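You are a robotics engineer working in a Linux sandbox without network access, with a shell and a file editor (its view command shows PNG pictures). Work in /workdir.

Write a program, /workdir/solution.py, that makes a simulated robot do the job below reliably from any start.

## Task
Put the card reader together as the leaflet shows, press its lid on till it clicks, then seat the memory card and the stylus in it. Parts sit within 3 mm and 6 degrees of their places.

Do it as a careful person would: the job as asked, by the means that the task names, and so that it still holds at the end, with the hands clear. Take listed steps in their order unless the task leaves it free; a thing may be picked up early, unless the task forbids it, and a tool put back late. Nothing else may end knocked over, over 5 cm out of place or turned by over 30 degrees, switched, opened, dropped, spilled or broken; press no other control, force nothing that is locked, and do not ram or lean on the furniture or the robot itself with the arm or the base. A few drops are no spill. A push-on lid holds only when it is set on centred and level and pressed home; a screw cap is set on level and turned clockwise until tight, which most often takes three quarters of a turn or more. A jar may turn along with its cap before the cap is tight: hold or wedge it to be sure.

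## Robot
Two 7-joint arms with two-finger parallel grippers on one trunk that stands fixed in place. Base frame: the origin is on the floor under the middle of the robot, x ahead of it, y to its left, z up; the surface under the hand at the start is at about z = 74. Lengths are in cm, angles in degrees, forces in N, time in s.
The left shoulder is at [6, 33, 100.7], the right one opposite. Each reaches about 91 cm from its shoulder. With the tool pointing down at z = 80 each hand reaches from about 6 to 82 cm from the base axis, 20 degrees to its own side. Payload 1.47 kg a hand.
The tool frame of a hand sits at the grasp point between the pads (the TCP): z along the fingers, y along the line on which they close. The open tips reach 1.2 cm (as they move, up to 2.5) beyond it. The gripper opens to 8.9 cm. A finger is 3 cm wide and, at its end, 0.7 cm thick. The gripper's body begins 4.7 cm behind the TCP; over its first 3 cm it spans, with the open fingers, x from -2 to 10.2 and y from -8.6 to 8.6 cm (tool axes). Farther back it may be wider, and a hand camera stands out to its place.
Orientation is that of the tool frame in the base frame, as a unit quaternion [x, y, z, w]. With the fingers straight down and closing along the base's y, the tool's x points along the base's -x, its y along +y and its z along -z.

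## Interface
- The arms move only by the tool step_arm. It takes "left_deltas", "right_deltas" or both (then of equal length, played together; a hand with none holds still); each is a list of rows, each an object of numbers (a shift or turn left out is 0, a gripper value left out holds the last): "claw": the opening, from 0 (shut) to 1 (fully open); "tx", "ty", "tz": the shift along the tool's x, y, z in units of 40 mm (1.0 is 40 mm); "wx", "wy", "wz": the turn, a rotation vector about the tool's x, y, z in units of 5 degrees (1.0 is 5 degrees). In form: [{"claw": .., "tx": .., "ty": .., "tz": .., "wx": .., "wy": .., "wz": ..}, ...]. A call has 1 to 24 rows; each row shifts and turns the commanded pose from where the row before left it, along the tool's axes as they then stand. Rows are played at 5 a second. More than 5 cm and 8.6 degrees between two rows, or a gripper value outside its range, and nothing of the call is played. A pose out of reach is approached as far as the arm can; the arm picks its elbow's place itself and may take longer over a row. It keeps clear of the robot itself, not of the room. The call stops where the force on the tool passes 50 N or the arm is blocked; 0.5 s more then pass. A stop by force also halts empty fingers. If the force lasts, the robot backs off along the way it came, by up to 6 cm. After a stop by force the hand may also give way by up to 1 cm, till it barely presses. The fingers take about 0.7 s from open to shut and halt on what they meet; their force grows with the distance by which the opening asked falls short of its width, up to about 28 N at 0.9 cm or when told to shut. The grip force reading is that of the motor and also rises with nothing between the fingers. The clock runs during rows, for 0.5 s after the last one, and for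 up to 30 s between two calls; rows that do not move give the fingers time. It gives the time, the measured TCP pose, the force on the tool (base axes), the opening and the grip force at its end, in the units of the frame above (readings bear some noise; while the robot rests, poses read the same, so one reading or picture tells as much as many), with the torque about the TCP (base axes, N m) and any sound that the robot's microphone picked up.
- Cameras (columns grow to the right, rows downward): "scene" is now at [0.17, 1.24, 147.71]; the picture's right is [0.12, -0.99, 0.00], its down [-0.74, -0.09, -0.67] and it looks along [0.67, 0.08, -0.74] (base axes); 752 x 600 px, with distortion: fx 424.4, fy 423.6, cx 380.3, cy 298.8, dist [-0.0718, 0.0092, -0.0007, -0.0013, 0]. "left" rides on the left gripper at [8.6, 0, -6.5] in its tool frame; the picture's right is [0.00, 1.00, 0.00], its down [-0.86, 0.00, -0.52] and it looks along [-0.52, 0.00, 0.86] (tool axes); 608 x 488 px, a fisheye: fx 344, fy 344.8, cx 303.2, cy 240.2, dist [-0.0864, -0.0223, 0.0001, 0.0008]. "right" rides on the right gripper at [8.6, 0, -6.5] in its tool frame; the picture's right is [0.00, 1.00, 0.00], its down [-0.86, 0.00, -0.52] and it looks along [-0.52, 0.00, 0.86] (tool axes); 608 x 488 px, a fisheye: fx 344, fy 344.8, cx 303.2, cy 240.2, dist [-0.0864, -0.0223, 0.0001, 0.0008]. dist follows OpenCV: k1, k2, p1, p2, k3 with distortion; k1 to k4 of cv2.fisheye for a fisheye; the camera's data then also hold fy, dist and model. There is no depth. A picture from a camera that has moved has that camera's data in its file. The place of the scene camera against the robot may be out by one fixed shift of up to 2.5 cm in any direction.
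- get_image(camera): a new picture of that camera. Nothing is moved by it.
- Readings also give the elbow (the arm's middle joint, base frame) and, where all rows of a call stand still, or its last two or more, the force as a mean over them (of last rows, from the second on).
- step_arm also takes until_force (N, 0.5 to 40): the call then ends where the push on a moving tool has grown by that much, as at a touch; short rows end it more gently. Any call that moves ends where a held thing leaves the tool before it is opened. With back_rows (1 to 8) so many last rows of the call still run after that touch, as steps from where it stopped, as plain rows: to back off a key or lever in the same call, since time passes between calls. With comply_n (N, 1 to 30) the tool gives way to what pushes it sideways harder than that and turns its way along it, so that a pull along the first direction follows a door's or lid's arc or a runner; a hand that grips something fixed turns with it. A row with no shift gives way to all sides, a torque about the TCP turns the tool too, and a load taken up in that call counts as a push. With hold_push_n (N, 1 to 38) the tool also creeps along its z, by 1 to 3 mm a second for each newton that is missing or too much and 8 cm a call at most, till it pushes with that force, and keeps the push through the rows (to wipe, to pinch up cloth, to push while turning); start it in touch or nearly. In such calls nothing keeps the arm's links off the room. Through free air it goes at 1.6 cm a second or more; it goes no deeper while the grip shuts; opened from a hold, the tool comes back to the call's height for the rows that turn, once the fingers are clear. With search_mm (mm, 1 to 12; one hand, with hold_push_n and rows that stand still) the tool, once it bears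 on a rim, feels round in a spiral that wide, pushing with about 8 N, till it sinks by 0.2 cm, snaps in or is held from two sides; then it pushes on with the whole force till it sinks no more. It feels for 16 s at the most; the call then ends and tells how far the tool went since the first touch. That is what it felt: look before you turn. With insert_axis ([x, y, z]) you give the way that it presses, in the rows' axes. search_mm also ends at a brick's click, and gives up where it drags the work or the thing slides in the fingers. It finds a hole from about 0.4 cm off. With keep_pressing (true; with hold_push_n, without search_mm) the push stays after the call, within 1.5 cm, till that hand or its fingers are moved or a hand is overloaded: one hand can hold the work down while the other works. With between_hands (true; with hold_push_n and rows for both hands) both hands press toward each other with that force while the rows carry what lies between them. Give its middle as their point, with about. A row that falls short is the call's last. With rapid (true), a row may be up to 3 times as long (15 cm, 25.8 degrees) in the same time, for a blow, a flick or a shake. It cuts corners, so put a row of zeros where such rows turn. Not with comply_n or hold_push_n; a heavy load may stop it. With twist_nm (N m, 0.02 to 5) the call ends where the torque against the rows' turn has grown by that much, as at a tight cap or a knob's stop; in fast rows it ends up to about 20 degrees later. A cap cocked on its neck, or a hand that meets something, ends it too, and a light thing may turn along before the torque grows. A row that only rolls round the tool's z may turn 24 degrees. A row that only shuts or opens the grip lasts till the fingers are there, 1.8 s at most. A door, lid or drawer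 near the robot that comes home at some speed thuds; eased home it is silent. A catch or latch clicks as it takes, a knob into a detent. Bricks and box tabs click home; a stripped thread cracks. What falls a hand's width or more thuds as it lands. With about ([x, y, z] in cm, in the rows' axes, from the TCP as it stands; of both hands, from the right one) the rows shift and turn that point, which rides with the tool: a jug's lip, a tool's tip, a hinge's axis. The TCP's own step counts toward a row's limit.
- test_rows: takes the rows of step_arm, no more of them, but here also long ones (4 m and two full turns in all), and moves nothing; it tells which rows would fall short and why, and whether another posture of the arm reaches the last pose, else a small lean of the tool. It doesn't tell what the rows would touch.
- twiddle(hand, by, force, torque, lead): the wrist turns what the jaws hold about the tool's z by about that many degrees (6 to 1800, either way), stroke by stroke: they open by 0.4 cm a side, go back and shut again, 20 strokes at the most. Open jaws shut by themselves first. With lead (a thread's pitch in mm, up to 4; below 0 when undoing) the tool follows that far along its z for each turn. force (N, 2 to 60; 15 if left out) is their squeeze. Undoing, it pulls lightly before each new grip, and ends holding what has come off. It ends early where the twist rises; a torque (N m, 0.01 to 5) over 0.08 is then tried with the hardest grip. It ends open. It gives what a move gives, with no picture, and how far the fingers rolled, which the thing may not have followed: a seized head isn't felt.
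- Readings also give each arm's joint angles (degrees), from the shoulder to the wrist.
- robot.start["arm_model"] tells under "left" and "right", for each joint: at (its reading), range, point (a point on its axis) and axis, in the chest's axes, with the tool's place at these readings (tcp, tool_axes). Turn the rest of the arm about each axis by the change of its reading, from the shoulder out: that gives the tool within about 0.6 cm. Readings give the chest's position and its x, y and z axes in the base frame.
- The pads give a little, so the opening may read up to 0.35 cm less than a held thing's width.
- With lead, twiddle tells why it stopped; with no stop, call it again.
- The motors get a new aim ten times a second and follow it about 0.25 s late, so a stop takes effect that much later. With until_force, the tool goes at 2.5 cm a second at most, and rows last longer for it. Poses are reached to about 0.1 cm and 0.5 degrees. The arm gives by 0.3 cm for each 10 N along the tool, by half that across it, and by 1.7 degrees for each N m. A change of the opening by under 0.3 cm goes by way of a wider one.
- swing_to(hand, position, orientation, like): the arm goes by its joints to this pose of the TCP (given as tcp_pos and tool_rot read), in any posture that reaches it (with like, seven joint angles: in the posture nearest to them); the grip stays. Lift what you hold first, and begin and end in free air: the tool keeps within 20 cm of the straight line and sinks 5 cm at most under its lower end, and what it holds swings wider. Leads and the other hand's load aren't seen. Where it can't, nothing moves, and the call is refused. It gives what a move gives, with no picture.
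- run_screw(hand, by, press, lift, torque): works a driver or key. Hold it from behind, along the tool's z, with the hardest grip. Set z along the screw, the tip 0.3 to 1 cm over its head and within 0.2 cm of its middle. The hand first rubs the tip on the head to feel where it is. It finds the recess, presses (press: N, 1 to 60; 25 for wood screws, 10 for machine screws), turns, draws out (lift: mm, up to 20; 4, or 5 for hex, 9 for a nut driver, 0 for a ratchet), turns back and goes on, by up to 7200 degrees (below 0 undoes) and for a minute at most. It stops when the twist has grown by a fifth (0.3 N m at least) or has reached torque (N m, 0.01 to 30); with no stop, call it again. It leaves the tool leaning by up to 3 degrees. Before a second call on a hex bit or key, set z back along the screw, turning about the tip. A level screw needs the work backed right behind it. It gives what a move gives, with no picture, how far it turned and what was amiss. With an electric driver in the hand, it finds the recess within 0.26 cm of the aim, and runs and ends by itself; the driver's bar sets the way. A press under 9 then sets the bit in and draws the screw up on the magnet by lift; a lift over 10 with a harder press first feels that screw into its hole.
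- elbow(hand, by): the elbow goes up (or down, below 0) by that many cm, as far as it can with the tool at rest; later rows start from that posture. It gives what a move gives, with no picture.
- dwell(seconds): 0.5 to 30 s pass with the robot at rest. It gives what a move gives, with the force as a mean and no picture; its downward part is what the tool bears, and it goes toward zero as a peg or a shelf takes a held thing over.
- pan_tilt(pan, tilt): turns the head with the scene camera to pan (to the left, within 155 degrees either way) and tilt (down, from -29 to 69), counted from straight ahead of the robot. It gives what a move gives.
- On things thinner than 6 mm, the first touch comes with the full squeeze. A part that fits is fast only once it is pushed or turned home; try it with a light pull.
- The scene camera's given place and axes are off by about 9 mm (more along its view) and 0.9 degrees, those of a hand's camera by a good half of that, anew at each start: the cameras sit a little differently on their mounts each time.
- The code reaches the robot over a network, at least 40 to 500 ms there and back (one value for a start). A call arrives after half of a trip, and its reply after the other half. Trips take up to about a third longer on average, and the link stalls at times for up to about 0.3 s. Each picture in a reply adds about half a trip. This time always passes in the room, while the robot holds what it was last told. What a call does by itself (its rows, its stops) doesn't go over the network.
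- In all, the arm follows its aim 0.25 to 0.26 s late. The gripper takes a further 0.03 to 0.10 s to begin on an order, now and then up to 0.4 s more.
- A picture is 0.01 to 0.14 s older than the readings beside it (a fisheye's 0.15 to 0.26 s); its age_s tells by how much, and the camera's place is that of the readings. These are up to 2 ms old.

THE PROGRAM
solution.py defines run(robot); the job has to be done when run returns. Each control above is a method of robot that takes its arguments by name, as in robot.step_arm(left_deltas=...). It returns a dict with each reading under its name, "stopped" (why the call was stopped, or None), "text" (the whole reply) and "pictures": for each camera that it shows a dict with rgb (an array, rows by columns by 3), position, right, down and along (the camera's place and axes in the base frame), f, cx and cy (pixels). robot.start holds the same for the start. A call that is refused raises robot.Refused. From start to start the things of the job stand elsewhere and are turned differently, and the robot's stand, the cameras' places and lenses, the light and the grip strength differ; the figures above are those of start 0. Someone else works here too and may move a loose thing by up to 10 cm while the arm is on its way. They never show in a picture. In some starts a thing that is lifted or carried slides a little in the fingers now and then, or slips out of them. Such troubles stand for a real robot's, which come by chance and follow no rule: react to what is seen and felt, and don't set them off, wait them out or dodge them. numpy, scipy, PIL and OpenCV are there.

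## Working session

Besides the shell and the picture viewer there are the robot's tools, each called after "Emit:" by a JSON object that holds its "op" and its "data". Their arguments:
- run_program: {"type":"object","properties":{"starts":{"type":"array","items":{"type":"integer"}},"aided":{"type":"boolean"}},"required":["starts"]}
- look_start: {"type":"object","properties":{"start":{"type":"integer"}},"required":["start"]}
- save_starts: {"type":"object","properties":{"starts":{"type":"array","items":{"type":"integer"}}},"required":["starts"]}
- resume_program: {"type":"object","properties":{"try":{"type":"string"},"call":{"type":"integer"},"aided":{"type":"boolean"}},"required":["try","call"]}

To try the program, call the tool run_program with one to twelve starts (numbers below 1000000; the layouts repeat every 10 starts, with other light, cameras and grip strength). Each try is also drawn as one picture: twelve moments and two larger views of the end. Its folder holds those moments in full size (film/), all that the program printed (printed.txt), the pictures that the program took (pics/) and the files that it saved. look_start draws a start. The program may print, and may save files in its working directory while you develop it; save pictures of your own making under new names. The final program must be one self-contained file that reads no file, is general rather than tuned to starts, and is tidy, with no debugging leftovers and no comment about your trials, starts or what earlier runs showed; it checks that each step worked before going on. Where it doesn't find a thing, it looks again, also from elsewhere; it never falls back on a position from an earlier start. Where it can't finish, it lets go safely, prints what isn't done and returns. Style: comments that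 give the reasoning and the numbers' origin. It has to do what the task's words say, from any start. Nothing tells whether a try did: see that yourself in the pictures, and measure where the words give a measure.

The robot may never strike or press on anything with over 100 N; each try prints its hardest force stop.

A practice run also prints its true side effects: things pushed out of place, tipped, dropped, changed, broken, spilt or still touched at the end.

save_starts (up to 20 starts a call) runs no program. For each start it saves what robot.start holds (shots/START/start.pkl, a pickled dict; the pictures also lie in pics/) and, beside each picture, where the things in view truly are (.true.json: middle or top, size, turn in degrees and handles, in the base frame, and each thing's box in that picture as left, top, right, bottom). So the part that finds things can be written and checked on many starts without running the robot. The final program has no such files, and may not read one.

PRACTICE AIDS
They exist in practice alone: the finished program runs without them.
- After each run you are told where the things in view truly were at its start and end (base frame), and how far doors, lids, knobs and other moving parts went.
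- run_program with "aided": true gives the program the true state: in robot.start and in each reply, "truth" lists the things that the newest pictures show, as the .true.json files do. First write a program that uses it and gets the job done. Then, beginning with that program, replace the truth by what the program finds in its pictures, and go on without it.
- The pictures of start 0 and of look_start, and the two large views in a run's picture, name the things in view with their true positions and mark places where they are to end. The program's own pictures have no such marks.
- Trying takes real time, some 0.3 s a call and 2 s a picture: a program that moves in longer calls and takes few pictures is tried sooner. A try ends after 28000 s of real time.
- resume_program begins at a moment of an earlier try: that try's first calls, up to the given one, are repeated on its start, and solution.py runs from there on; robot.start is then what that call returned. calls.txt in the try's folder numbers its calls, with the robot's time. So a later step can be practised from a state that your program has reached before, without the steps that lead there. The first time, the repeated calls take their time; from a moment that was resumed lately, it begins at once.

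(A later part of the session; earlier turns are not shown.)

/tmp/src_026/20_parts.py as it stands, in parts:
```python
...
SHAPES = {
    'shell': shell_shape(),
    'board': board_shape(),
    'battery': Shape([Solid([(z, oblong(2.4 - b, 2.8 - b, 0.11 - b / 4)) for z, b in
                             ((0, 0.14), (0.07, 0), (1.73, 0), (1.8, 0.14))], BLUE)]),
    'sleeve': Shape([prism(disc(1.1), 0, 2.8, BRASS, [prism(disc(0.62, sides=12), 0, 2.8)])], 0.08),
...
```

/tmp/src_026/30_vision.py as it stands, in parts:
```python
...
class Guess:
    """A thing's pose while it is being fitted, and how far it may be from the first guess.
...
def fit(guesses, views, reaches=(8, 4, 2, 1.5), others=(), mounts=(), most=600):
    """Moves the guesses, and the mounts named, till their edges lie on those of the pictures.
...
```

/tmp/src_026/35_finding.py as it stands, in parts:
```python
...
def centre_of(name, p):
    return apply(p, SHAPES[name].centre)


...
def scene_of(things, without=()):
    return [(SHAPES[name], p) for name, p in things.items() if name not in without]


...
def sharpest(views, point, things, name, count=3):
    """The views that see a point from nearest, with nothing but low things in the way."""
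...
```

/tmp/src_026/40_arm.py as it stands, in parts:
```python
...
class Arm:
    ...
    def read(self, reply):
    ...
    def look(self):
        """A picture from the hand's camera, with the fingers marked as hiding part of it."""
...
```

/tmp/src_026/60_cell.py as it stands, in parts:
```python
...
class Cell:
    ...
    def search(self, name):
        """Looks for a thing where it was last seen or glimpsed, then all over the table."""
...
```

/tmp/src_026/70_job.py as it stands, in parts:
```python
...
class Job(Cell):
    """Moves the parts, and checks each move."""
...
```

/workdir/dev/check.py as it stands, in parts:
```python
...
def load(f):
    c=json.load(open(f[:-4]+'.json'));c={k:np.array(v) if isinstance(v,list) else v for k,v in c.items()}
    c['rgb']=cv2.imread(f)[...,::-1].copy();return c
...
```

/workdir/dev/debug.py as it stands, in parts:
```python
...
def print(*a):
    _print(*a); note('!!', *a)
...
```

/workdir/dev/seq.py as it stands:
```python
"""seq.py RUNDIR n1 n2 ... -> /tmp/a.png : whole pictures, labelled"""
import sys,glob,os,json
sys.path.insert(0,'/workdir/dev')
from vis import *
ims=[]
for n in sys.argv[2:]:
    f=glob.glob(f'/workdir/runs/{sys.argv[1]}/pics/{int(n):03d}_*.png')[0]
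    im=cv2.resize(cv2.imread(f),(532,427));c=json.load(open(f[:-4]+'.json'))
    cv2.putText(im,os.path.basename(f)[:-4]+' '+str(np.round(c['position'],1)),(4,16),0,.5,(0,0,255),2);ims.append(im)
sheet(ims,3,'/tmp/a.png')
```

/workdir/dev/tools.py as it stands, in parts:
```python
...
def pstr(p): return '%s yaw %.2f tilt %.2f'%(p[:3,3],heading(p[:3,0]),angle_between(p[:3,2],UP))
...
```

```bash
cd /workdir; cat src/50_grasps.py; cat src/25_hand.py
```

```text
# ---------------------------------------------------------------------------
# Grasps, and plans that lead from where a part lies to where it belongs
# ---------------------------------------------------------------------------
# Pairs of faces to hold a part by: their middle, the axis across them, the width between
# them, their half sizes, and by how many degrees the fingers may come off the part's top.
ACROSS = {'x': rz(90), 'y': np.eye(3), 'z': rx(90)}
FACES = {
    'shell': [((0, 0, 0.8), 'y', 5.0, (2.0, 0.4), 45)],
    'board': [((-0.2, 1.2, 0.95), 'y', 0.78, (1.5, 0.63), 45),
              ((-0.2, 1.2, 0.95), 'x', 3.0, (0.39, 0.63), 45)],
    'battery': [((0, 0, 0.9), 'y', 2.8, (1.2, 0.9), 180), ((0, 0, 0.9), 'x', 2.4, (1.4, 0.9), 180),
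                ((0, 0, 0.9), 'z', 1.8, (1.2, 1.4), 180)],
    'sleeve': [((0, 0, 1.4), 'y', 1.1, (0, 1.4), 180), ((0, 0, 1.4), 'z', 2.8, (0.35, 0.5), 0)],
    'button': [((0, 0, 1.05), 'y', 1.28, (0, 1.05), 180), ((0, 0, 1.1), 'z', 2.2, (0.35, 0.45), 0)],
    'pipe': [((0, 0, 1.2), 'y', 0.98, (0, 1.1), 180), ((0, 0, 1.2), 'z', 2.4, (0.3, 0.35), 0)],
    'lid': [((0, 0, 1.6), 'y', 5.6, (2.0, 0.8), 45)],
    'card': [((0, 0, 1.6), 'y', 0.21, (1.2, 1.6), 180), ((0, 0, 1.6), 'x', 2.4, (0.1, 1.6), 105)],
    'stylus': [((0, 0, 6.18), 'y', 2.05, (1.12, 0.72), 120),
               ((0, 0, 6.18), 'x', 2.75, (0.75, 0.72), 120),
               ((0, 0, 4.42), 'y', 1.37, (0.6, 0.6), 105),
               ((0, 0, 4.42), 'x', 1.37, (0.6, 0.6), 105),
               ((0, 0, 3.45), 'z', 6.9, (0.2, 0.2), 180)],
}
DEPTHS = np.r_[0.28, 0.36, np.arange(0.5, 2.4, 0.18)]  # of the finger tips past a face's near edge
GAP = 0.35  # between each pad and the part before the fingers close
PINCH = 6.0  # the cost of a pinch, which is for when no other grasp will do


class Grasps:
    """The ways to hold a part: the tool's pose in the part's frame, the width and a cost."""

    def __init__(self, name):
        shape = SHAPES[name]
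        found = []
        for middle, axis, width, (a, b), slant in FACES[name]:
            frame = pose(middle, ACROSS[axis])
            face = np.unique(grid(1, 0, 0.1, np.linspace(-1, 1, 21)) * [a, 0, b], axis=0)
            flips = (0,) if name in ROUND and axis == 'y' else (0, 180)
            beside = apply(inverse(frame), np.vstack([shape.points, shape.corners]))
            beside = beside[np.abs(beside[:, 1]) > width / 2 + 0.04]
            tip = tip_depth(width)
            for angle in range(-slant, min(slant + 1, 180), 15):
                rot = ry(angle) @ DOWN
                flat, rest = face @ rot, beside @ rot
                for aside, depth in itertools.product(np.arange(-5, 6) * 0.4, DEPTHS):
                    at = np.array([aside, 0, flat[:, 2].min() + depth - tip])
                    cost = self.cost(flat - at, rest - at, width)
                    cost += 0.1 * abs(aside)
                    if name in ROUND and axis == 'y':
                        # The other hand's camera must see some of it under the fingers.
                        cost += 1.2 * max(1.3 - (flat[:, 2].max() - at[2] - tip), 0)
                    if np.isfinite(cost):
                        tool = frame @ pose(rot @ at, rot)
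                        found += [(yawed(tool, flip), width, cost) for flip in flips]
        if name == 'card':
            found += [(tool, 2.4, PINCH) for tool in self.pinches()]
        self.poses, self.widths, self.costs = (np.array(column) for column in zip(*found))

    @staticmethod
    def pinches():
        """Ways to take a card that lies flat: by its edges, with a corner of each finger tip."""
        for side, flip, (angle, at) in itertools.product(
                (1, -1), (0, 180), ((70, 1.6), (110, 1.6), (45, 2.8), (35, 2.8), (25, 2.8))):
            rot = ACROSS['x'] @ ry(side * angle) @ DOWN @ rz(flip)
            corner = [-1.52 * np.sign(np.round(side * rot[1, 0], 3)), 0, tip_depth(2.4)]
            # Planned 1.3 mm over what the card lies on; the rest of the way is felt.
            yield pose([0, 0.025 * side, at] - rot @ corner, rot)

    @staticmethod
    def cost(face, rest, width):
        """A grasp is the better, the deeper and longer the face lies between the pads."""
        tip, h = tip_depth(width), width / 2 + GAP
        x, y, z = np.abs(rest[:, 0]), np.abs(rest[:, 1]), rest[:, 2]
        if ((x < 1.62) & (y < h + 0.84) & (z < tip + 0.2)
                | (x < 0.85) & (y < h + 1.52) & (z < tip - 0.86) | (x < 2) & (z < tip - 3.6)).any():
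            return np.inf
        inside = np.minimum(PAD - np.abs(face[:, 0]), tip - face[:, 2])
        if inside.max() < 0.2:
            return np.inf
        span = norm(np.ptp(face[inside > 0.05], axis=0))
        return 0.8 / min(inside.max(), 1.2) + 1.0 / np.clip(span, 0.1, 2.0)


grasps_of = functools.lru_cache(None)(Grasps)


def hand_costs(arms, tools, width, relief, watched=False):
    """For each arm and tool pose, a cost of holding something this wide there.

    watched: the other hand is to look on from its own side.
    """
    tilt = np.degrees(np.arccos(np.clip(-tools[:, 2, 2], -1, 1)))
    roll = np.degrees(np.arcsin(np.clip(np.abs(tools[:, 2, 1]), 0, 1)))
    # The finger tips' lowest corner is a quick first test against the table.
    lowest = tools[:, 2, 3] + tip_depth(width) * tools[:, 2, 2] - 1.52 * np.abs(tools[:, 2, 0])
    costs = np.full((len(arms), len(tools)), np.inf)
    some = np.flatnonzero((tilt < 68) & (roll < 30) & (lowest > TABLE + 0.08))
    tools = tools[some]
    cost = np.array([strain(arm.shoulder, tools) for arm in arms])
    cost += (tilt[some] / 40) ** 2 + (roll[some] / 20) ** 2
    tips, links, body = hand_points(width, width + 2 * GAP)
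    if watched:
        # It looks best along the line on which these fingers close.
        cost += 0.7 * tools[:, 0, 1] ** 2
        sideways = body[::3] @ tools[:, 1, :3].T
        for row, arm in zip(cost, arms):
            row[(arm.sign * sideways).min(0, initial=0) < -8] = np.inf
    for heights, points, need, price in ((relief.ample, body, 0.8, np.inf),
                                         (relief.tight, tips, 0.08, np.inf),
                                         (relief.ample, links, 0.3, np.inf),
                                         (relief.wide, body, 0.8, 4.0),
                                         (relief.ample, tips, 0.25, 0.6)):
        left = np.flatnonzero(np.isfinite(cost).any(0))
        cost[:, left[relief.room(heights, tools[left], points) < need]] += price
    costs[:, some] = cost
    return costs


def grasp_costs(name, p, arms, relief, watched=False, failed=()):
    """For each arm and grasp: the least cost of holding a part that lies at p, and the tool's pose.

    failed: tool poses in which a grasp has gone wrong; those like them cost more.
    """
    grasps, turns = grasps_of(name), p @ np.array(SYMMETRIES[name])
    if name in REVERSIBLE and abs(p[2, 2]) < 0.7:
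        turns = np.vstack([turns, end_over_end(name, turns)])
    tools = (turns[:, None] @ grasps.poses).reshape(-1, 4, 4)
    widths = np.tile(grasps.widths, len(turns))
    costs = np.zeros((len(arms), len(tools)))
    for width in np.unique(widths):
        costs[:, widths == width] = hand_costs(arms, tools[widths == width], width, relief, watched)
    for tool in failed:
        costs += 3 * np.exp(-norm((tools - tool)[:, :3] * [1, 1, 1, 0.5], (1, 2)) ** 2)
    costs = costs.reshape(len(arms), len(turns), -1)
    tools = tools.reshape(len(turns), -1, 4, 4)
    return costs.min(1), tools[costs.argmin(1), np.arange(tools.shape[1])]


class Move:
    """One pick and set-down: the arm, the grasp and its width, the part's first and last pose."""

    def __init__(self, name, arms, here, there, more=0.0, final=False):
        grasps = grasps_of(name)
        total = here[0] + there[0] + grasps.costs
        k, g = np.unravel_index(total.argmin(), total.shape)
        self.cost = total[k, g] + 2.0 + more  # each move is one more chance to drop the part
        self.arm, self.width, self.final = arms[k], grasps.widths[g], final
        self.grasp, self.pinch = grasps.poses[g], grasps.costs[g] == PINCH
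        self.start, self.goal = (end[1][k, g] @ inverse(self.grasp) for end in (here, there))


def rests_at(name, spot):
    """The ways in which a part can be put down at a spot on the table."""
    return [resting(name, rz(yaw) @ rest, spot) for rest in RESTS[name] for yaw in range(0, 360, 30)
            if yaw == 0 or name not in ROUND or abs(rest[2, 2]) < 0.5]


def plan(name, p, goals, spot, arms, relief, failed, direct=True):
    """The first move of the cheapest way from p to one of the (pose, added cost) goals, or None.

    Where no one grasp serves at both ends, or no direct way is wanted, the way leads
    through one or two rests on the table at the free spot.
    """
    here = grasp_costs(name, p, arms, relief, failed=failed)
    if not np.isfinite(here[0]).any():
        return None
    ends = [(grasp_costs(name, goal, arms, relief, name != 'shell'), more) for goal, more in goals]

    def cheapest(moves):
        return min(moves, key=lambda move: move.cost)

    def finish(start):
        return cheapest(Move(name, arms, start, end, more, True) for end, more in ends)

    moves = [finish(here)] if direct else []
    if not moves or moves[0].cost > 8:
        rests = [grasp_costs(name, rest, arms, relief) for rest in rests_at(name, spot)]
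        to_go = [finish(rest).cost for rest in rests]
        to_go = [min([cost] + [Move(name, arms, rest, other, more).cost
                               for other, more in zip(rests, to_go) if more < cost - 2])
                 for rest, cost in zip(rests, to_go)]
        # A part that is only in the way may go to a rest with no known way on.
        moves += [Move(name, arms, here, rest, more if direct else min(more, 30))
                  for rest, more in zip(rests, to_go)]
    return cheapest(moves) if np.isfinite(cheapest(moves).cost) else None


# ---------------------------------------------------------------------------
# The hand, in the tool's frame: the robot's description, and for the fingers
# what the hand's own camera shows of them.
# ---------------------------------------------------------------------------
DOWN = np.diag([-1.0, 1.0, -1.0])  # fingers down, camera toward the robot
FULL_OPENING = 8.88
PAD = 1.48  # half the width of a pad
FREE_SIGHT = ry(-19) @ UP  # from the camera to the middle of what the fingers leave of its picture


def tip_depth(opening):
    """How far the finger tips reach beyond the TCP: they swing on links 5.5 cm long."""
    return np.sqrt(5.5 ** 2 - (opening / 2 - 0.9) ** 2) - 2.95


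def block(x0, x1, y0, y1, z0, z1):
    return prism(rect(x0, x1, min(y0, y1), max(y0, y1)), z0, z1, (0.1, 0.1, 0.1))


@functools.lru_cache(None)
def finger_shape(opening):
    """Plate, pad and rib of both fingers. They look 2.2 mm shorter than a touch shows."""
    h, t = opening / 2, tip_depth(opening) - 0.22
    solids = []
    for s in (-1, 1):
        on_plate = pose([0, s * (h + 0.09), t - 1.82], np.eye(3)[[1, 2, 0]])
        solids += [block(-1.52, 1.52, s * (h + 0.16), s * (h + 0.74), t - 3.55, t),
                   prism(oblong(3.72, 2 * PAD, 0.2), -0.07, 0.07, (0.1, 0.1, 0.1), place=on_plate),
                   block(-0.75, 0.75, s * (h + 0.74), s * (h + 1.42), t - 3.5, t - 0.96)]
    return Shape(solids)


@functools.lru_cache(None)
def knuckle_shape(opening):
    """Rough blocks round the links and the palm, which hide the bottom of the picture."""
    h, t = opening / 2, tip_depth(opening)
    return Shape([block(-1.9, 1.9, s * (h + 0.1), s * (h + 5), -7, t - 3.3) for s in (-1, 1)]
                 + [block(-2, 2, -7, 7, -8, -3.3)], 5)


def skin(x0, x1, y0, y1, z0, z1, spacing):
    """Points all over the outside of a block, and of its mirror image on the other finger."""
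    ends = np.array([[x0, y0, z0], [x1, y1, z1]])
    steps = [np.linspace(a, b, int(np.ceil((b - a) / spacing)) + 1) for a, b in ends.T]
    points = np.stack(np.meshgrid(*steps), -1).reshape(-1, 3)
    points = points[(points[:, None] == ends).any((1, 2))]
    return np.vstack([points, points * [1, -1, 1]])


@functools.lru_cache(None)
def hand_points(width, opening):
    """Points on the fingers, their links and the hand's body, between two openings."""
    shut, wide = width / 2, opening / 2
    t = max(tip_depth(width), tip_depth(opening))
    tips = np.vstack([skin(-1.52, 1.52, shut, wide + 0.74, t - 0.01, t, 0.3),
                      skin(-0.75, 0.75, wide + 0.9, wide + 1.42, t - 0.97, t - 0.96, 0.3)]
                     + [skin(x, x, shut, wide + 0.74, t - 3.6, t, 0.35) for x in (-1.52, 1.52)])
    links = np.vstack([skin(-1.3, 1.3, shut + 0.5, wide + 2.0, t - 5.3, t - 3.9, 0.7),
                       skin(-1.3, 1.3, wide + 2.0, wide + 3.4, t - 6.7, t - 5.3, 0.7)])
    body = np.vstack([skin(-1.5, 1.5, 0.7, max(wide + 3.7, 5.0), -8, -5.2, 1.4),  # palm
                      skin(2, 10.2, 0.6, 1.8, -11, -4.7, 1.4),  # camera
                      skin(-3.8, 3.8, 0.7, 5.5, -14, -7.7, 1.6),  # housing
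                      skin(-4.5, 4.5, 1.5, 4.5, -29, -14, 3.0)])  # wrist
    return np.unique(tips, axis=0), links, body
```

```bash
cd /workdir; python dev/seq.py 027_start49565 418 419 423 425 427 441
```

```text
(no output)
```

View /tmp/a.png

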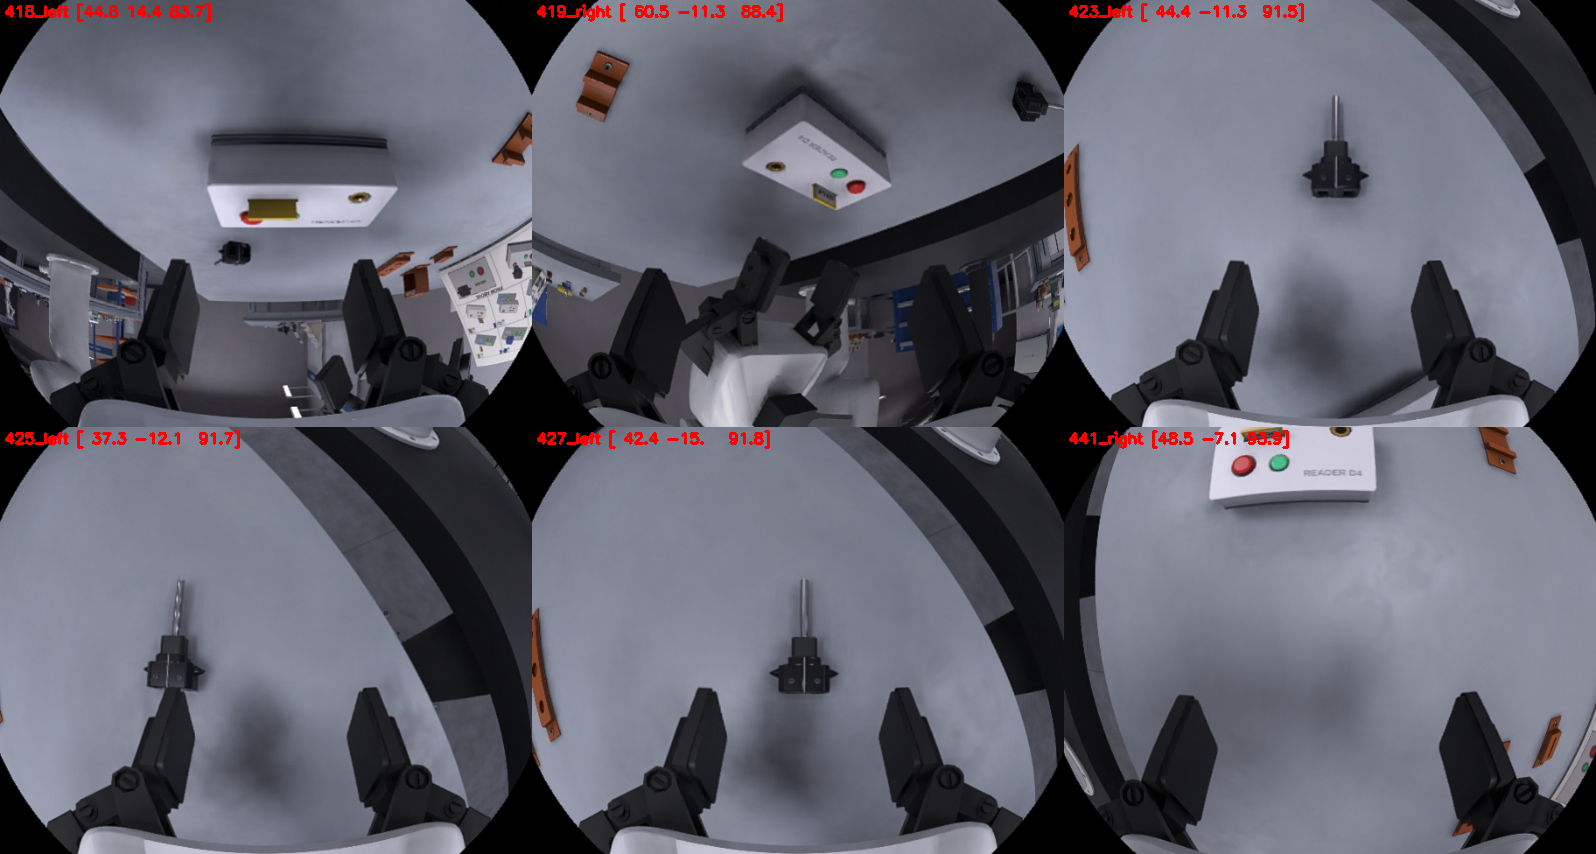

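```bash
cd /workdir; cp solution.py /tmp/solution_026.py; cat > solution.py <<'E'
def run(robot):
    print(robot.start['text'])
    robot.get_image(camera='scene'); robot.get_image(camera='left')
    print(robot.dwell(seconds=0.5)['text'])
    robot.get_image(camera='scene')
E
```

```text
(no output)
```

Emit:
{"op": "resume_program", "data": {"try": "027_start49565", "call": 388, "aided": true}}

```text
start 49565: the program ran to its end; ended at 874 s after 4 calls; force stops 1, the hardest at 50 N; side effects: none; picture: runs/028_start49565/film.png
truly, at the start (base frame, cm): reader shell middle [64.7, -14.4, 74.6], turned -86.0 degrees; circuit board middle [73.7, -11.8, 74.8], turned -93.0 degrees; battery pack middle [55.5, 20.1, 74.9], turned -46.0 degrees; brass sleeve middle [74.1, -24.6, 75.4], turned -142.0 degrees; red button middle [49.3, -16.6, 75.1], turned 54.0 degrees; light pipe middle [71.3, -4.5, 75.2], turned -160.0 degrees; memory card middle [72.0, -23.5, 76.0], turned -90.0 degrees; reader stylus tool middle [63.7, -18.6, 75.5], turned 146.0 degrees; reader lid middle [69.5, 4.7, 75.2], turned 106.0 degrees; leaflet middle [92.9, -18.6, 87.3], turned -98.0 degrees
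truly, at the end (base frame, cm): reader shell middle [45.9, -0.4, 74.6], turned 7.0 degrees; circuit board middle [44.5, -0.7, 75.5], turned 7.0 degrees; battery pack middle [48.9, -0.9, 75.2], turned 7.0 degrees; brass sleeve middle [48.6, 1.4, 75.7], turned -137.0 degrees; red button middle [44.4, -6.0, 74.7], turned -171.0 degrees; light pipe middle [45.4, -1.4, 76.1], turned -3.0 degrees; memory card middle [48.8, 8.4, 74.1], turned -177.0 degrees; reader stylus tool middle [40.1, -18.9, 75.0], turned 149.0 degrees; reader lid middle [60.5, 5.8, 75.7], turned 48.0 degrees
time_s: 872.0
left_tcp_pos: [43.42, 2.86, 85.91]
left_tool_rot: [0.929, 0.025, -0.143, 0.341]
left_wrist_force: [-0.9, -0.1, 0.2]
left_ft_torque: [0.02, 0.01, -0.01]
left_grip_width: 0.01
left_finger_force: 23.0
left_joint angles: [-6.3, 14.6, 30.6, 127.4, 49.6, 50.3, -9.8]
left_elbow: [17.87, 31.62, 127.94]
right_tcp_pos: [46.14, -57.7, 97.32]
right_tool_rot: [0.875, 0.485, 0.002, -0.001]
right_wrist_force: [0.8, -0.6, 0.4]
right_ft_torque: [0.0, 0.01, -0.01]
right_grip_width: 8.87
right_finger_force: 0.1
right_joint angles: [-34.9, 0.2, 3.2, 115.7, 0.2, 64.2, -89.7]
right_elbow: [10.65, -35.82, 129.87]
left joints allow a turn about the tool's z of: [240.0, -190.0]
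chest position: [0.0, -0.02, 100.71]
chest axes: [[1.0, 0.0, 0.0], [0.0, 1.0, 0.0], [0.0, 0.0, 1.0]]
head pan, tilt: [0.7, 50.6]
stops so far: 1, the hardest at 50 N
time_s: 873.8
left_tcp_pos: [43.46, 2.86, 85.91]
left_tool_rot: [0.929, 0.024, -0.142, 0.34]
left_wrist_force: [0.0, -0.6, 0.3]
left_mean force: [0.03, -0.01, 0.18]
left_ft_torque: [-0.03, 0.0, -0.06]
left_grip_width: 0.01
left_finger_force: 22.7
left_joint angles: [-6.3, 14.7, 30.6, 127.3, 49.5, 50.3, -9.9]
left_elbow: [17.87, 31.62, 127.94]
right_tcp_pos: [46.14, -57.7, 97.32]
right_tool_rot: [0.875, 0.485, 0.002, -0.001]
right_wrist_force: [0.6, -0.7, -0.3]
right_mean force: [0.09, 0.2, 0.03]
right_ft_torque: [0.01, 0.0, 0.01]
right_grip_width: 8.87
right_finger_force: 0.0
right_joint angles: [-34.9, 0.2, 3.2, 115.7, 0.2, 64.2, -89.7]
right_elbow: [10.65, -35.82, 129.87]
chest position: [0.0, -0.02, 100.71]
chest axes: [[1.0, 0.0, 0.0], [0.0, 1.0, 0.0], [0.0, 0.0, 1.0]]
head pan, tilt: [0.7, 50.6]
stops so far: 1, the hardest at 50 N
```

```bash
cd /workdir; cp /tmp/solution_026.py solution.py; cat > dev/drops.py <<'E'
import re,glob,sys,numpy as np
def vec(s): return np.array(s.split(),float)
for f in sorted(glob.glob('/workdir/runs/*/notes.txt')):
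    L=open(f).read().split('\n'); name=w=None; drop=None; plan=''
    for l in L:
        m=re.search(r'\] plan (\w+) .*\(\'(\w+)\', \'w([\d.]+).*(tilt \d+->\d+)',l)
        if m: plan=m[2][0]+' '+m[3]+' '+m[4]
        m=re.search(r'picked (\w+) .* w ([\d.]+)',l)
        if m: name,w,pl=m[1],m[2],plan
        m=re.search(r'\[(\d+)\]\s+stop .*?\} \[(.*?)\] F.*left',l)
        if m and 'held thing' in l: drop=(name,m[1],vec(m[2]))
        m=re.search(r'search (\w+)',l)
        if m: s=m[1]
        m=re.search(r'found \[.*?\] y\S+ t(\S+) \[(.*?)\]',l)
        if m and drop and s==drop[0]:
            c=vec(m[2]);d=c-drop[2]
            print(f'{name:8s}',f.split('/')[-2][:14],drop[1],pl,'h %.1f'%(drop[2][2]-74),'dist %.1f'%np.hypot(*d[:2]),np.round(d[:2]),'at',np.round(c[:2]));drop=None
E
python dev/drops.py | sort | awk '{print}' | cut -c1-120
```

```text
battery  016_start13 80 l 2.80 tilt 0->0 h 7.5 dist 1.2 [-0.  1.] at [55.  6.]
battery  020_start30 101 r 2.80 tilt 0->0 h 5.5 dist 2.1 [1. 2.] at [53. 14.]
battery  020_start30 134 r 2.80 tilt 0->0 h 5.5 dist 0.5 [-0.  0.] at [43.  4.]
battery  020_start32 124 l 2.80 tilt 0->0 h 6.5 dist 1.6 [-1.  1.] at [52.  9.]
battery  020_start35 155 r 2.80 tilt 1->0 h 4.7 dist 1.1 [ 0. -1.] at [43. -0.]
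battery  021_start61 103 r 2.80 tilt 0->0 h 7.5 dist 10.6 [ 1. 11.] at [43.  8.]
battery  021_start62 120 l 2.80 tilt 0->0 h 6.7 dist 6.6 [4. 6.] at [56. 11.]
battery  021_start63 104 l 2.80 tilt 0->0 h 7.6 dist 5.9 [0. 6.] at [54. -0.]
battery  023_start101 102 r 2.80 tilt 0->0 h 7.8 dist 1.4 [-1. -1.] at [ 41. -11.]
battery  023_start102 149 l 2.80 tilt 0->0 h 5.5 dist 0.7 [0. 1.] at [47. -0.]
battery  023_start107 82 l 2.80 tilt 0->0 h 6.6 dist 9.6 [7. 7.] at [53.  1.]
battery  025_start111 258 r 2.80 tilt 0->0 h 7.9 dist 7.5 [-7.  2.] at [36.  3.]
battery  025_start116 107 r 2.80 tilt 0->0 h 7.6 dist 11.1 [ 2. 11.] at [49.  4.]
board    016_start11 79 l 0.78 tilt 0->0 h 23.3 dist 43.6 [-7. 43.] at [ 39. -12.]
board    020_start32 74 l 0.78 tilt 15->15 h 7.5 dist 11.5 [8. 9.] at [72. 23.]
board    021_start63 54 l 0.78 tilt 16->0 h 14.6 dist 14.5 [ 6. 13.] at [ 48. -15.]
board    021_start64 53 r 3.00 tilt 21->30 h 6.0 dist 1.4 [1. 0.] at [40.  6.]
board    023_start106 62 l 0.78 tilt 0->0 h 5.5 dist 1.8 [ 1. -1.] at [44. -2.]
board    025_start110 77 r 0.78 tilt 0->0 h 7.1 dist 1.3 [ 1. -1.] at [58. -2.]
board    025_start111 130 l 0.78 tilt 0->0 h 6.7 dist 13.0 [ 8. 10.] at [55. 16.]
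board    025_start111 158 l 0.78 tilt 0->0 h 13.2 dist 10.8 [-4. 10.] at [ 39. -12.]
board    025_start111 201 l 0.78 tilt 0->0 h 4.8 dist 3.9 [-4. -1.] at [47. -4.]
button   015_start9 243 r 1.28 tilt 0->0 h 23.3 dist 64.5 [-13. -63.] at [33. -8.]
button   025_start114 214 r 1.28 tilt 0->0 h 8.2 dist 15.4 [  8. -13.] at [ 65. -28.]
card     015_start7 325 r 0.21 tilt 3->15 h 5.5 dist 0.1 [0. 0.] at [47.  0.]
card     016_start12 326 l 2.40 tilt 53->35 h 9.7 dist 4.4 [ 1. -4.] at [ 45. -17.]
card     016_start12 358 l 2.40 tilt 55->35 h 7.9 dist 3.0 [3. 1.] at [46.  5.]
card     020_start35 346 r 0.21 tilt 1->0 h 6.4 dist 0.9 [-0.  1.] at [ 72. -24.]
card     020_start38 316 r 0.21 tilt 31->30 h 9.1 dist 6.8 [6. 4.] at [49.  3.]
card     020_start38 369 l 2.40 tilt 55->35 h 5.8 dist 2.2 [-2.  0.] at [44. 14.]
card     021_start64 325 r 0.21 tilt 1->0 h 6.3 dist 0.2 [0. 0.] at [ 72. -13.]
card     023_start107 259 r 0.21 tilt 1->0 h 5.9 dist 2.2 [-1.  2.] at [46.  8.]
card     024_start73 285 l 0.21 tilt 2->0 h 23.6 dist 56.9 [ 1. 57.] at [47. -1.]
card     024_start73 313 l 0.21 tilt 30->60 h 8.5 dist 6.5 [-6. -2.] at [35. -8.]
card     024_start79 397 r 0.21 tilt 1->0 h 6.1 dist 2.7 [2. 1.] at [41. -1.]
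card     024_start79 469 r 0.21 tilt 44->45 h 6.2 dist 6.7 [-7. -0.] at [41.  7.]
card     025_start110 362 r 0.21 tilt 1->0 h 9.0 dist 12.1 [ 8. -9.] at [54. -2.]
card     025_start110 389 l 2.40 tilt 55->35 h 7.9 dist 4.3 [ 0. -4.] at [40.  9.]
card     025_start116 280 r 0.21 tilt 1->0 h 23.2 dist 61.2 [-11. -60.] at [35. -2.]
lid      016_start13 245 l 5.60 tilt 0->0 h 6.0 dist 2.3 [2. 1.] at [58.  7.]
lid      020_start17 216 r 5.60 tilt 0->0 h 5.1 dist 1.7 [0. 2.] at [44. 10.]
lid      020_start30 341 l 5.60 tilt 0->0 h 5.8 dist 0.8 [0. 1.] at [40.  5.]
lid      020_start32 278 r 5.60 tilt 0->0 h 5.8 dist 1.1 [-0.  1.] at [44.  1.]
lid      021_start69 205 l 5.60 tilt 0->0 h 8.1 dist 6.9 [-1. -7.] at [ 41. -15.]
lid      023_start101 223 l 5.60 tilt 0->0 h 8.4 dist 10.1 [7. 7.] at [50.  2.]
lid      023_start104 238 l 5.60 tilt 0->0 h 8.5 dist 3.9 [-0.  4.] at [52.  9.]
lid      024_start76 269 l 5.60 tilt 0->0 h 7.9 dist 11.2 [ 5. 10.] at [62. 22.]
lid      024_start76 290 l 5.60 tilt 0->0 h 8.2 dist 7.4 [3. 7.] at [59. 16.]
lid      025_start110 303 l 5.60 tilt 0->0 h 6.3 dist 4.2 [3. 2.] at [58.  5.]
lid      025_start111 399 l 5.60 tilt 0->0 h 8.3 dist 12.9 [ 7. 11.] at [72. 39.]
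lid      025_start118 315 r 5.60 tilt 0->0 h 6.6 dist 7.5 [-2.  7.] at [42.  5.]
pipe     021_start63 207 l 0.98 tilt 0->0 h 5.6 dist 2.9 [1. 3.] at [54. -5.]
pipe     024_start79 275 l 0.98 tilt 0->0 h 5.8 dist 5.7 [5. 2.] at [65.  1.]
pipe     025_start110 205 r 0.98 tilt 0->0 h 8.5 dist 14.0 [11. -9.] at [ 60. -10.]
pipe     025_start114 309 l 0.98 tilt 15->15 h 9.2 dist 13.0 [12.  4.] at [73.  2.]
pipe     025_start118 216 l 0.98 tilt 0->0 h 6.2 dist 14.6 [15.  1.] at [58. -2.]
pipe     025_start119 204 l 0.98 tilt 0->0 h 5.6 dist 4.7 [4. 3.] at [60. -2.]
shell    021_start64 80 l 5.00 tilt 0->0 h 4.5 dist 2.5 [2. 1.] at [65.  1.]
shell    023_start102 52 l 5.00 tilt 0->0 h 6.8 dist 3.5 [3. 1.] at [67.  8.]
shell    023_start102 74 l 5.00 tilt 0->0 h 6.8 dist 0.3 [-0.  0.] at [51.  3.]
shell    023_start104 70 l 5.00 tilt 0->0 h 4.3 dist 0.4 [ 0. -0.] at [66.  1.]
shell    024_start76 46 r 5.00 tilt 0->0 h 4.3 dist 0.4 [-0. -0.] at [47. -2.]
shell    024_start79 65 l 5.00 tilt 0->0 h 4.6 dist 2.9 [3. 1.] at [49. -5.]
shell    025_start111 58 l 5.00 tilt 0->0 h 6.5 dist 3.0 [3. 1.] at [56.  3.]
shell    025_start111 84 l 5.00 tilt 0->0 h 6.5 dist 1.9 [2. 1.] at [44. -3.]
shell    025_start116 35 l 5.00 tilt 0->0 h 4.4 dist 11.3 [11. -1.] at [61. -3.]
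sleeve   020_start36 114 r 1.10 tilt 0->0 h 5.9 dist 0.1 [-0.  0.] at [49. -1.]
sleeve   021_start64 174 l 1.10 tilt 15->15 h 6.9 dist 3.5 [4. 1.] at [63. -4.]
sleeve   024_start76 170 r 1.10 tilt 0->0 h 8.5 dist 12.2 [  4. -12.] at [50. -8.]
stylus   023_start101 311 l 2.75 tilt 45->45 h 9.7 dist 9.8 [9. 5.] at [50. 14.]
stylus   024_start79 568 r 2.75 tilt 45->45 h 5.0 dist 4.3 [-2.  4.] at [41. 13.]
stylus   025_start114 36 r 2.75 tilt 11->15 h 6.9 dist 10.5 [ 6. -8.] at [61. -1.]
stylus   025_start119 327 l 2.75 tilt 45->45 h 9.8 dist 10.4 [ 7. -8.] at [50. -5.]
```

```bash
cd /workdir; sed -n 1,400p src/30_vision.py | grep -n "^def \|^class \|    def "; sed -n '/^class View/,/^class /p' src/30_vision.py | head -110; grep -n "stylus" -A14 src/20_parts.py | sed -n 1,90p; cat dev/tools.py
```

```text
6:def tones(rgb):
13:class Mount:
16:    def __init__(self, error=np.eye(4), shift=1.1, turn=1.2):
22:class View:
25:    def __init__(self, picture, mount, hand=()):
38:    def show(self, image):
43:    def camera(self):
47:    def eye(self):
50:    def facing(self, point, normal):
54:    def pixels(self, q):
68:    def project(self, points):
71:    def rays(self, uv):
79:    def on_level(self, uv, z):
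83:    def inside(self, uv, border=3):
89:    def sample(self, uv, image=None):
94:    def colours_at(self, points):
99:def look_through(view, scene, rays):
117:class Outline:
120:    def __init__(self, view, shape, p, others=(), most=600):
152:    def response(self, step):
156:    def match(self, p, reach):
182:def nudged(p, step, about):
188:class Guess:
194:    def __init__(self, shape, p, slack, frame=None):
203:    def centre(self):
207:def fit(guesses, views, reaches=(8, 4, 2, 1.5), others=(), mounts=(), most=600):
class View:
    """One picture with its camera. Colours are taken as shares of the table's."""

    def __init__(self, picture, mount, hand=()):
        self.mount, self.hand = mount, list(hand)
        axes = np.array([picture['right'], picture['down'], picture['along']]).T
        self.given = pose(picture['position'], Rotation.from_matrix(axes).as_matrix())
        self.focal = np.array([picture['f'], picture.get('fy', picture['f'])])
        self.middle = np.array([picture['cx'], picture['cy']])
        self.dist, self.fisheye = picture['dist'], picture['model'] == 'fisheye'
        self.rgb = picture['rgb']
        self.size = np.array(self.rgb.shape[1::-1])
        h, w = self.rgb.shape[:2]
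        table = np.median(self.rgb[h // 12:h * 5 // 8:3, w // 6:w * 5 // 6:3], axis=(0, 1))
        self.show(self.rgb / np.maximum(table, 20))

    def show(self, image):
        self.image = image.astype(np.float32)
        self.tones = tones(cv2.GaussianBlur(self.image, (0, 0), 0.7))

    @property
    def camera(self):
        return self.given @ self.mount.error

    @property
    def eye(self):
        return self.camera[:3, 3]

    def facing(self, point, normal):
        """How squarely it sees a face: 1 from straight in front, -1 from behind."""
        return unit(self.eye - point) @ normal

    def pixels(self, q):
        """Pixels of points in the camera's frame."""
        k = self.dist
        r = np.hypot(q[..., 0], q[..., 1]) + 1e-9
        if self.fisheye:
            a = np.minimum(np.arctan2(r, q[..., 2]), 1.35)  # the polynomial folds back beyond
            a2 = a * a
            scale = a * (1 + a2 * (k[0] + a2 * (k[1] + a2 * (k[2] + a2 * k[3])))) / r
        else:
            z = np.maximum(q[..., 2], r / 1.6)
            a2 = (r / z) ** 2
            scale = (1 + a2 * (k[0] + a2 * k[1])) / z
        return q[..., :2] * scale[..., None] * self.focal + self.middle

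    def project(self, points):
        return self.pixels(apply(inverse(self.camera), points))

    def rays(self, uv):
        """Unit rays through pixels, in the base frame."""
        flat = (np.asarray(uv, float) - self.middle) / self.focal
        a = np.linspace(0, 1.2 if self.fisheye else 1.0, 600)
        along = self.pixels(np.stack([np.sin(a), 0 * a, np.cos(a)], 1))[:, 0]
        a = np.interp(norm(flat, -1), (along - self.middle[0]) / self.focal[0], a)[..., None]
        return np.concatenate([unit(flat) * np.sin(a), np.cos(a)], -1) @ self.camera[:3, :3].T

    def on_level(self, uv, z):
        rays, eye = self.rays(uv), self.eye
        return eye + rays * ((z - eye[2]) / np.minimum(rays[..., 2:], -0.05))

    def inside(self, uv, border=3):
        ok = ((uv > border) & (uv < self.size - 1 - border)).all(-1)
        if self.fisheye:  # its round field ends 0.9 focal lengths from the middle
            ok &= norm(uv - self.middle, -1) < 0.9 * self.focal[0] - border
        return ok

    def sample(self, uv, image=None):
        uv = uv.astype(np.float32)
        return cv2.remap(self.image if image is None else image, uv[..., 0], uv[..., 1],
                         cv2.INTER_LINEAR, borderMode=cv2.BORDER_REPLICATE)

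    def colours_at(self, points):
        """The colours at a row or a table of points in the base frame."""
        return self.sample(self.project(points.reshape(-1, *points.shape[-2:])))


def look_through(view, scene, rays):
    """Depth, expected colour and index of the (shape, pose) in the scene that each ray meets."""
    eye = view.eye
    depth, which = np.full(len(rays), np.inf), np.full(len(rays), -1)
    colour = np.ones((len(rays), 3))
    for index, (shape, p) in enumerate(scene):
        to = apply(p, shape.centre) - eye
        near = np.flatnonzero(to @ to - (rays @ to) ** 2 < shape.radius ** 2)
        if len(near):
            d, n, c = shape.cast(apply(inverse(p), eye), rays[near] @ p[:3, :3])
            first = d < depth[near]
            # Light comes from above: upright faces show 0.6 of a top's brightness.
            shade = 0.6 + 0.4 * np.maximum(n[first] @ p[2, :3], -0.3)
            near = near[first]
            depth[near], which[near], colour[near] = d[first], index, c[first] * shade[:, None]
    return depth, np.maximum(colour, 0.17), which  # with stray light, nothing looks darker


class Outline:
51:def stylus_shape():
52-    cones = [turned([(1.37, 0.7), (1.96, 0.05)], BLACK, place=pose([0, 0, 5.79], ry(a)), sides=12)
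53-             for a in (90, -90)]
54-    return Shape([prism(disc(0.46, sides=16), 0, 3.82, METAL),
55-                  prism(oblong(1.37, 1.37, 0.08), 3.82, 5.01, BLACK),
56-                  prism(oblong(1.75, 1.94, 0.18), 5.01, 5.46, BLACK),
57-                  prism(oblong(2.75, 2.01, 0.25), 5.46, 6.9, BLACK)] + cones)
58-
59-
60-def leaflet_shape():
61-    # A sheet that leans back by 30 degrees; its origin is the middle of its lower edge.
62-    lean = pose([0, 0, 0.3], rx(-30))
63-    return Shape([prism(rect(-21, 21, 0, 0.3), 0, 30.2, (1.75, 1.68, 1.56), place=lean)], 0.5)
64-
65-
--
84:    'stylus': stylus_shape(),
85-    'leaflet': leaflet_shape(),
86-    'rack': holder_shape((13.3, 2.55), [(10.9, 0, 0.95)]),
87-    'card holder': holder_shape((6.35, 1.95), [(3.55, 0, 1.23)]),
88-    'stand': holder_shape((8.3, 2.8), [(5.5, 0, 5.0)]),
89-    'cradle': holder_shape((6.2, 3.0), [(0.5, -1.35, 1.3), (0.5, 1.35, 1.3)]),
90-}
91-
92-# In the leaflet's order: the part that takes each one up, its place there, and how far
93-# above that place it first meets something.
94-SEATS = {
95-    'board': ('shell', (-1.4, 0, 0.7), 0.6),
96-    'battery': ('shell', (2.9, -0.8, 0.3), 0.58),
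97-    'sleeve': ('shell', (*SLEEVE_AT, 0.3), 0.58),
98-    'button': ('board', (-1.3, -0.8, 0.55), 0.56),
--
102:    'stylus': ('lid', (*SLEEVE_AT, -0.3), 2.8),
103-}
104-STEPS = ('shell',) + tuple(SEATS)
import sys,glob,pickle,json,time
sys.path.insert(0,'/workdir/dev')
for f in sorted(glob.glob('/workdir/src/*.py')): exec(compile(open(f).read(),f,'exec'))
from vis import pic,sheet,gam
np.set_printoptions(precision=3,suppress=True,linewidth=160)
def overlay(view,items,t,half,n=520,g=.8,others=(),asp=.75,color=True):
    """zoom on t with the outlines of (shape,pose) items"""
    c=view.project(np.array(t,float)); d=norm(np.array(t)-view.camera[:3,3]); hp=half/d*view.focal[0]
    s=n/2/hp; M=np.array([[-s,0,n/2+s*c[0]],[0,-s,n*asp/2+s*c[1]]])
    if not view.fisheye: M=np.array([[s,0,n/2-s*c[0]],[0,s,n*asp/2-s*c[1]]])
    im=gam(cv2.warpAffine(np.ascontiguousarray(view.rgb[...,::-1]),M,(n,int(n*asp)),flags=cv2.INTER_CUBIC),g).copy()
    for k,(sh,p) in enumerate(items):
        o=Outline(view,sh,p,others=list(others)+[x for j,x in enumerate(items) if j!=k],most=5000)
        off,w=o.match(p,2)
        for uv,a,b in zip(view.project(apply(p,o.points)),off,w):
            q=M@np.r_[uv,1]
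            cv2.circle(im,(int(q[0]*16),int(q[1]*16)),14,(0,255,255) if (b>.3 and abs(a)<.7) else (255,0,255),-1,cv2.LINE_AA,4)
    return im
def ortho(view,p,z,w,h,s=80,g=.8,c=(0,0),grid=1.):
    u,v=np.meshgrid((np.arange(int(w*s))+.5)/s-w/2+c[0],c[1]+h/2-(np.arange(int(h*s))+.5)/s)
    m=view.project(apply(p,np.stack([u,v,0*u+z],-1))).astype(np.float32)
    im=gam(cv2.remap(view.rgb,m[...,0],m[...,1],cv2.INTER_CUBIC)[...,::-1],g).copy()
    for x in np.arange(-20,20,grid):
        for y in np.arange(-20,20,grid):
            cv2.drawMarker(im,(int((x-c[0]+w/2)*s),int((h/2-y+c[1])*s)),(0,255,255) if abs(x)+abs(y)>1e-6 else (0,0,255),cv2.MARKER_CROSS,5)
    return im
def merr(m): return np.r_[m.error[:3,3],turn_vector(m.error[:3,:3])]
def pstr(p): return '%s yaw %.2f tilt %.2f'%(p[:3,3],heading(p[:3,0]),angle_between(p[:3,2],UP))
def refine(build,P,free,items,reach=2,iters=4,prior=.1):
    """items: list of (views,pose). Fits the dims in dict P (keys free), poses fixed."""
    P=dict(P);P0=dict(P)
    def edges(sh): return np.concatenate([q.edges for s in sh.solids for q in [s]+s.cuts])
    for it in range(iters):
        sh=build(**P);E0=edges(sh)
        dE=[(edges(build(**{**P,k:P[k]+1e-3}))-E0)/1e-3 for k in free]
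        H=np.eye(len(free))/prior**2;b=np.array([P0[k]-P[k] for k in free])/prior**2
        for views,p in items:
            for v in views:
                o=Outline(v,sh,p,most=5000);off,w=o.match(p,reach);w=w/(1+(off/(.35*reach))**2)
                e=sh.edge[o.index];s=sh.share[o.index][:,None];uv=v.project(apply(p,o.points))
                J=np.stack([((v.project(apply(p,o.points+1e-3*(d[e,0]*(1-s)+d[e,1]*s)))-uv)*o.across).sum(1)/1e-3 for d in dE],1)
                H+=J.T@(J*w[:,None]);b+=J.T@(w*off)
        for k,x in zip(free,np.linalg.solve(H,b)): P[k]=float(P[k]+x)
    return P
def show(P): print(', '.join('%s=%.3f'%kv for kv in P.items()))
def pair(v): return v
FLAT=[3,3,.001,.01,.01,20]; FREE=[3,3,3,20,20,20]
def nominal(s,c):
    d=pickle.load(open(f'/workdir/shots/{s}/start.pkl','rb'))
    v=View(d['pictures'][c],Mount()); T=pose(d[c+'_tcp_pos'],Rotation.from_quat(d[c+'_tool_rot']).as_matrix())
    return pose((inverse(T)@v.given)[:3,3],ry(-31.05)@rz(90))
def _box(x0,x1,y0,y1,z0,z1): return prism(rect(x0,x1,min(y0,y1),max(y0,y1)),z0,z1,(.1,.1,.1))
def fing0(w):
    t=2.46-5.5+np.sqrt(5.5**2-(w/2-.9)**2);h=w/2;out=[]
    for s in(-1,1):
        out+=[_box(-1.52,1.52,s*(h+.16),s*(h+.74),t-3.55,t),prism(oblong(3.72,2.96,.2),0,.14,(.1,.1,.1),place=pose([0,s*(h+(.02 if s>0 else .16)),t-1.82],np.array([[0,1,0],[0,0,1],[1,0,0.]]))),_box(-.75,.75,s*(h+.74),s*(h+1.42),t-3.5,t-.96)]
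    return Shape(out)
def calib0(pics,ws,N):
    m=Mount();V=[View(p,m) for p in pics]
    # dark silhouette search for a first shift
    G=[Guess(fing0(w),v.given@inverse(N),[.001]*3+[.001]*3) for v,w in zip(V,ws)]
    for reach in (40,30,20,12,8,4,2,2):
        m0=m.error.copy()
        for v,g in zip(V,G): fit([g],[v],(reach,),mounts=[m])
    print('calib',merr(m),[round(g.agreement,2) for g in G]);return m
NAMES={'reader shell':'shell','circuit board':'board','battery pack':'battery','brass sleeve':'sleeve','red button':'button','light pipe':'pipe','memory card':'card','reader stylus tool':'stylus','reader lid':'lid','leaflet':'leaflet'}
def truth_of(L):
    T={}
    for r in L.values():
        for t in r.get('truth') or []: T[NAMES.get(t['name'],t['name'])]=t
    return T
def survey_views(s,run='005'):
    M=pickle.load(open('/workdir/dev/mounts005.pkl','rb'))
    L=pickle.load(open(f'/workdir/runs/{run}_start{s}/log.pkl','rb'));V=[]
    for c in('left','right'):
        m=Mount();m.error=M[s,c];N=inverse(nominal(s,c))
        for i in range(4):
            v=View(pic(L[c+str(i)]),m);T=v.given@N;v.hand=[(finger_shape(8.88),T),(knuckle_shape(8.88),T)];V.append(v)
    return V,View(pic(L['scene']),Mount()),truth_of(L)
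```

Emit:
{"op": "save_starts", "data": {"starts": [4310,49565,95109]}}

```text
shots/4310: start.pkl, pics/000_scene.true.json, pics/000_right.true.json, pics/000_left.true.json
shots/49565: start.pkl, pics/000_scene.true.json, pics/000_right.true.json, pics/000_left.true.json
shots/95109: start.pkl, pics/000_scene.true.json, pics/000_right.true.json, pics/000_left.true.json
```

```bash
cd /workdir; cat > dev/replay.py <<'E'
"""Replays the survey of a try from its saved pictures."""
from tools import *
import os
class Fake:
    class Refused(Exception): pass
def picture(f):
    c=json.load(open(f[:-4]+'.json'));c={k:np.array(v) if isinstance(v,list) else v for k,v in c.items()}
    c['rgb']=cv2.imread(f)[...,::-1].copy();return c
def survey(run,start=None,verbose=True):
    s=run.split('start')[1]
    r=Fake();r.start=pickle.load(open(f'/workdir/shots/{start or s}/start.pkl','rb'))
    F=sorted(glob.glob(f'/workdir/runs/{run}/pics/*.png'),key=lambda f:int(os.path.basename(f).split('_')[0]))[3:]
    job=Job(r);job.F=F;job.views=[]
    def get_image(camera):
        f=F.pop(0);assert camera in f,(camera,f);return {'pictures':{camera:picture(f)}}
    r.get_image=get_image
    job.park=lambda arm:None
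    def look_at(point,distance=24):
        arm=job.arms['right' in F[0]];arm.opening=8.88;v=arm.look();job.views.append(v);return [v]
    job.look_at=look_at
    job.survey()
    return job
if __name__=='__main__':
    job=survey(sys.argv[1])
    for n,p in job.things.items():
        near=sharpest(job.views,centre_of(n,p),job.things,n)
        g=Guess(SHAPES[n],p,[.01]*6);fit([g],near,(1.5,),scene_of(job.things,[n]))
        print(n,pstr(p),centre_of(n,p),'%.2f/%d'%(g.agreement,g.in_sight))
    print(job.lost)
E
cd dev; ls ../shots | tr '\n' ' '
```

```text
0 1 10 11 12 13 14 15 16 17 18 19 2 20 21 22 23 24 25 26 27 28 29 3 31 33 34 37 39 4 41 4310 44 47 49565 5 51 54 6 7 8 9 95109 
```

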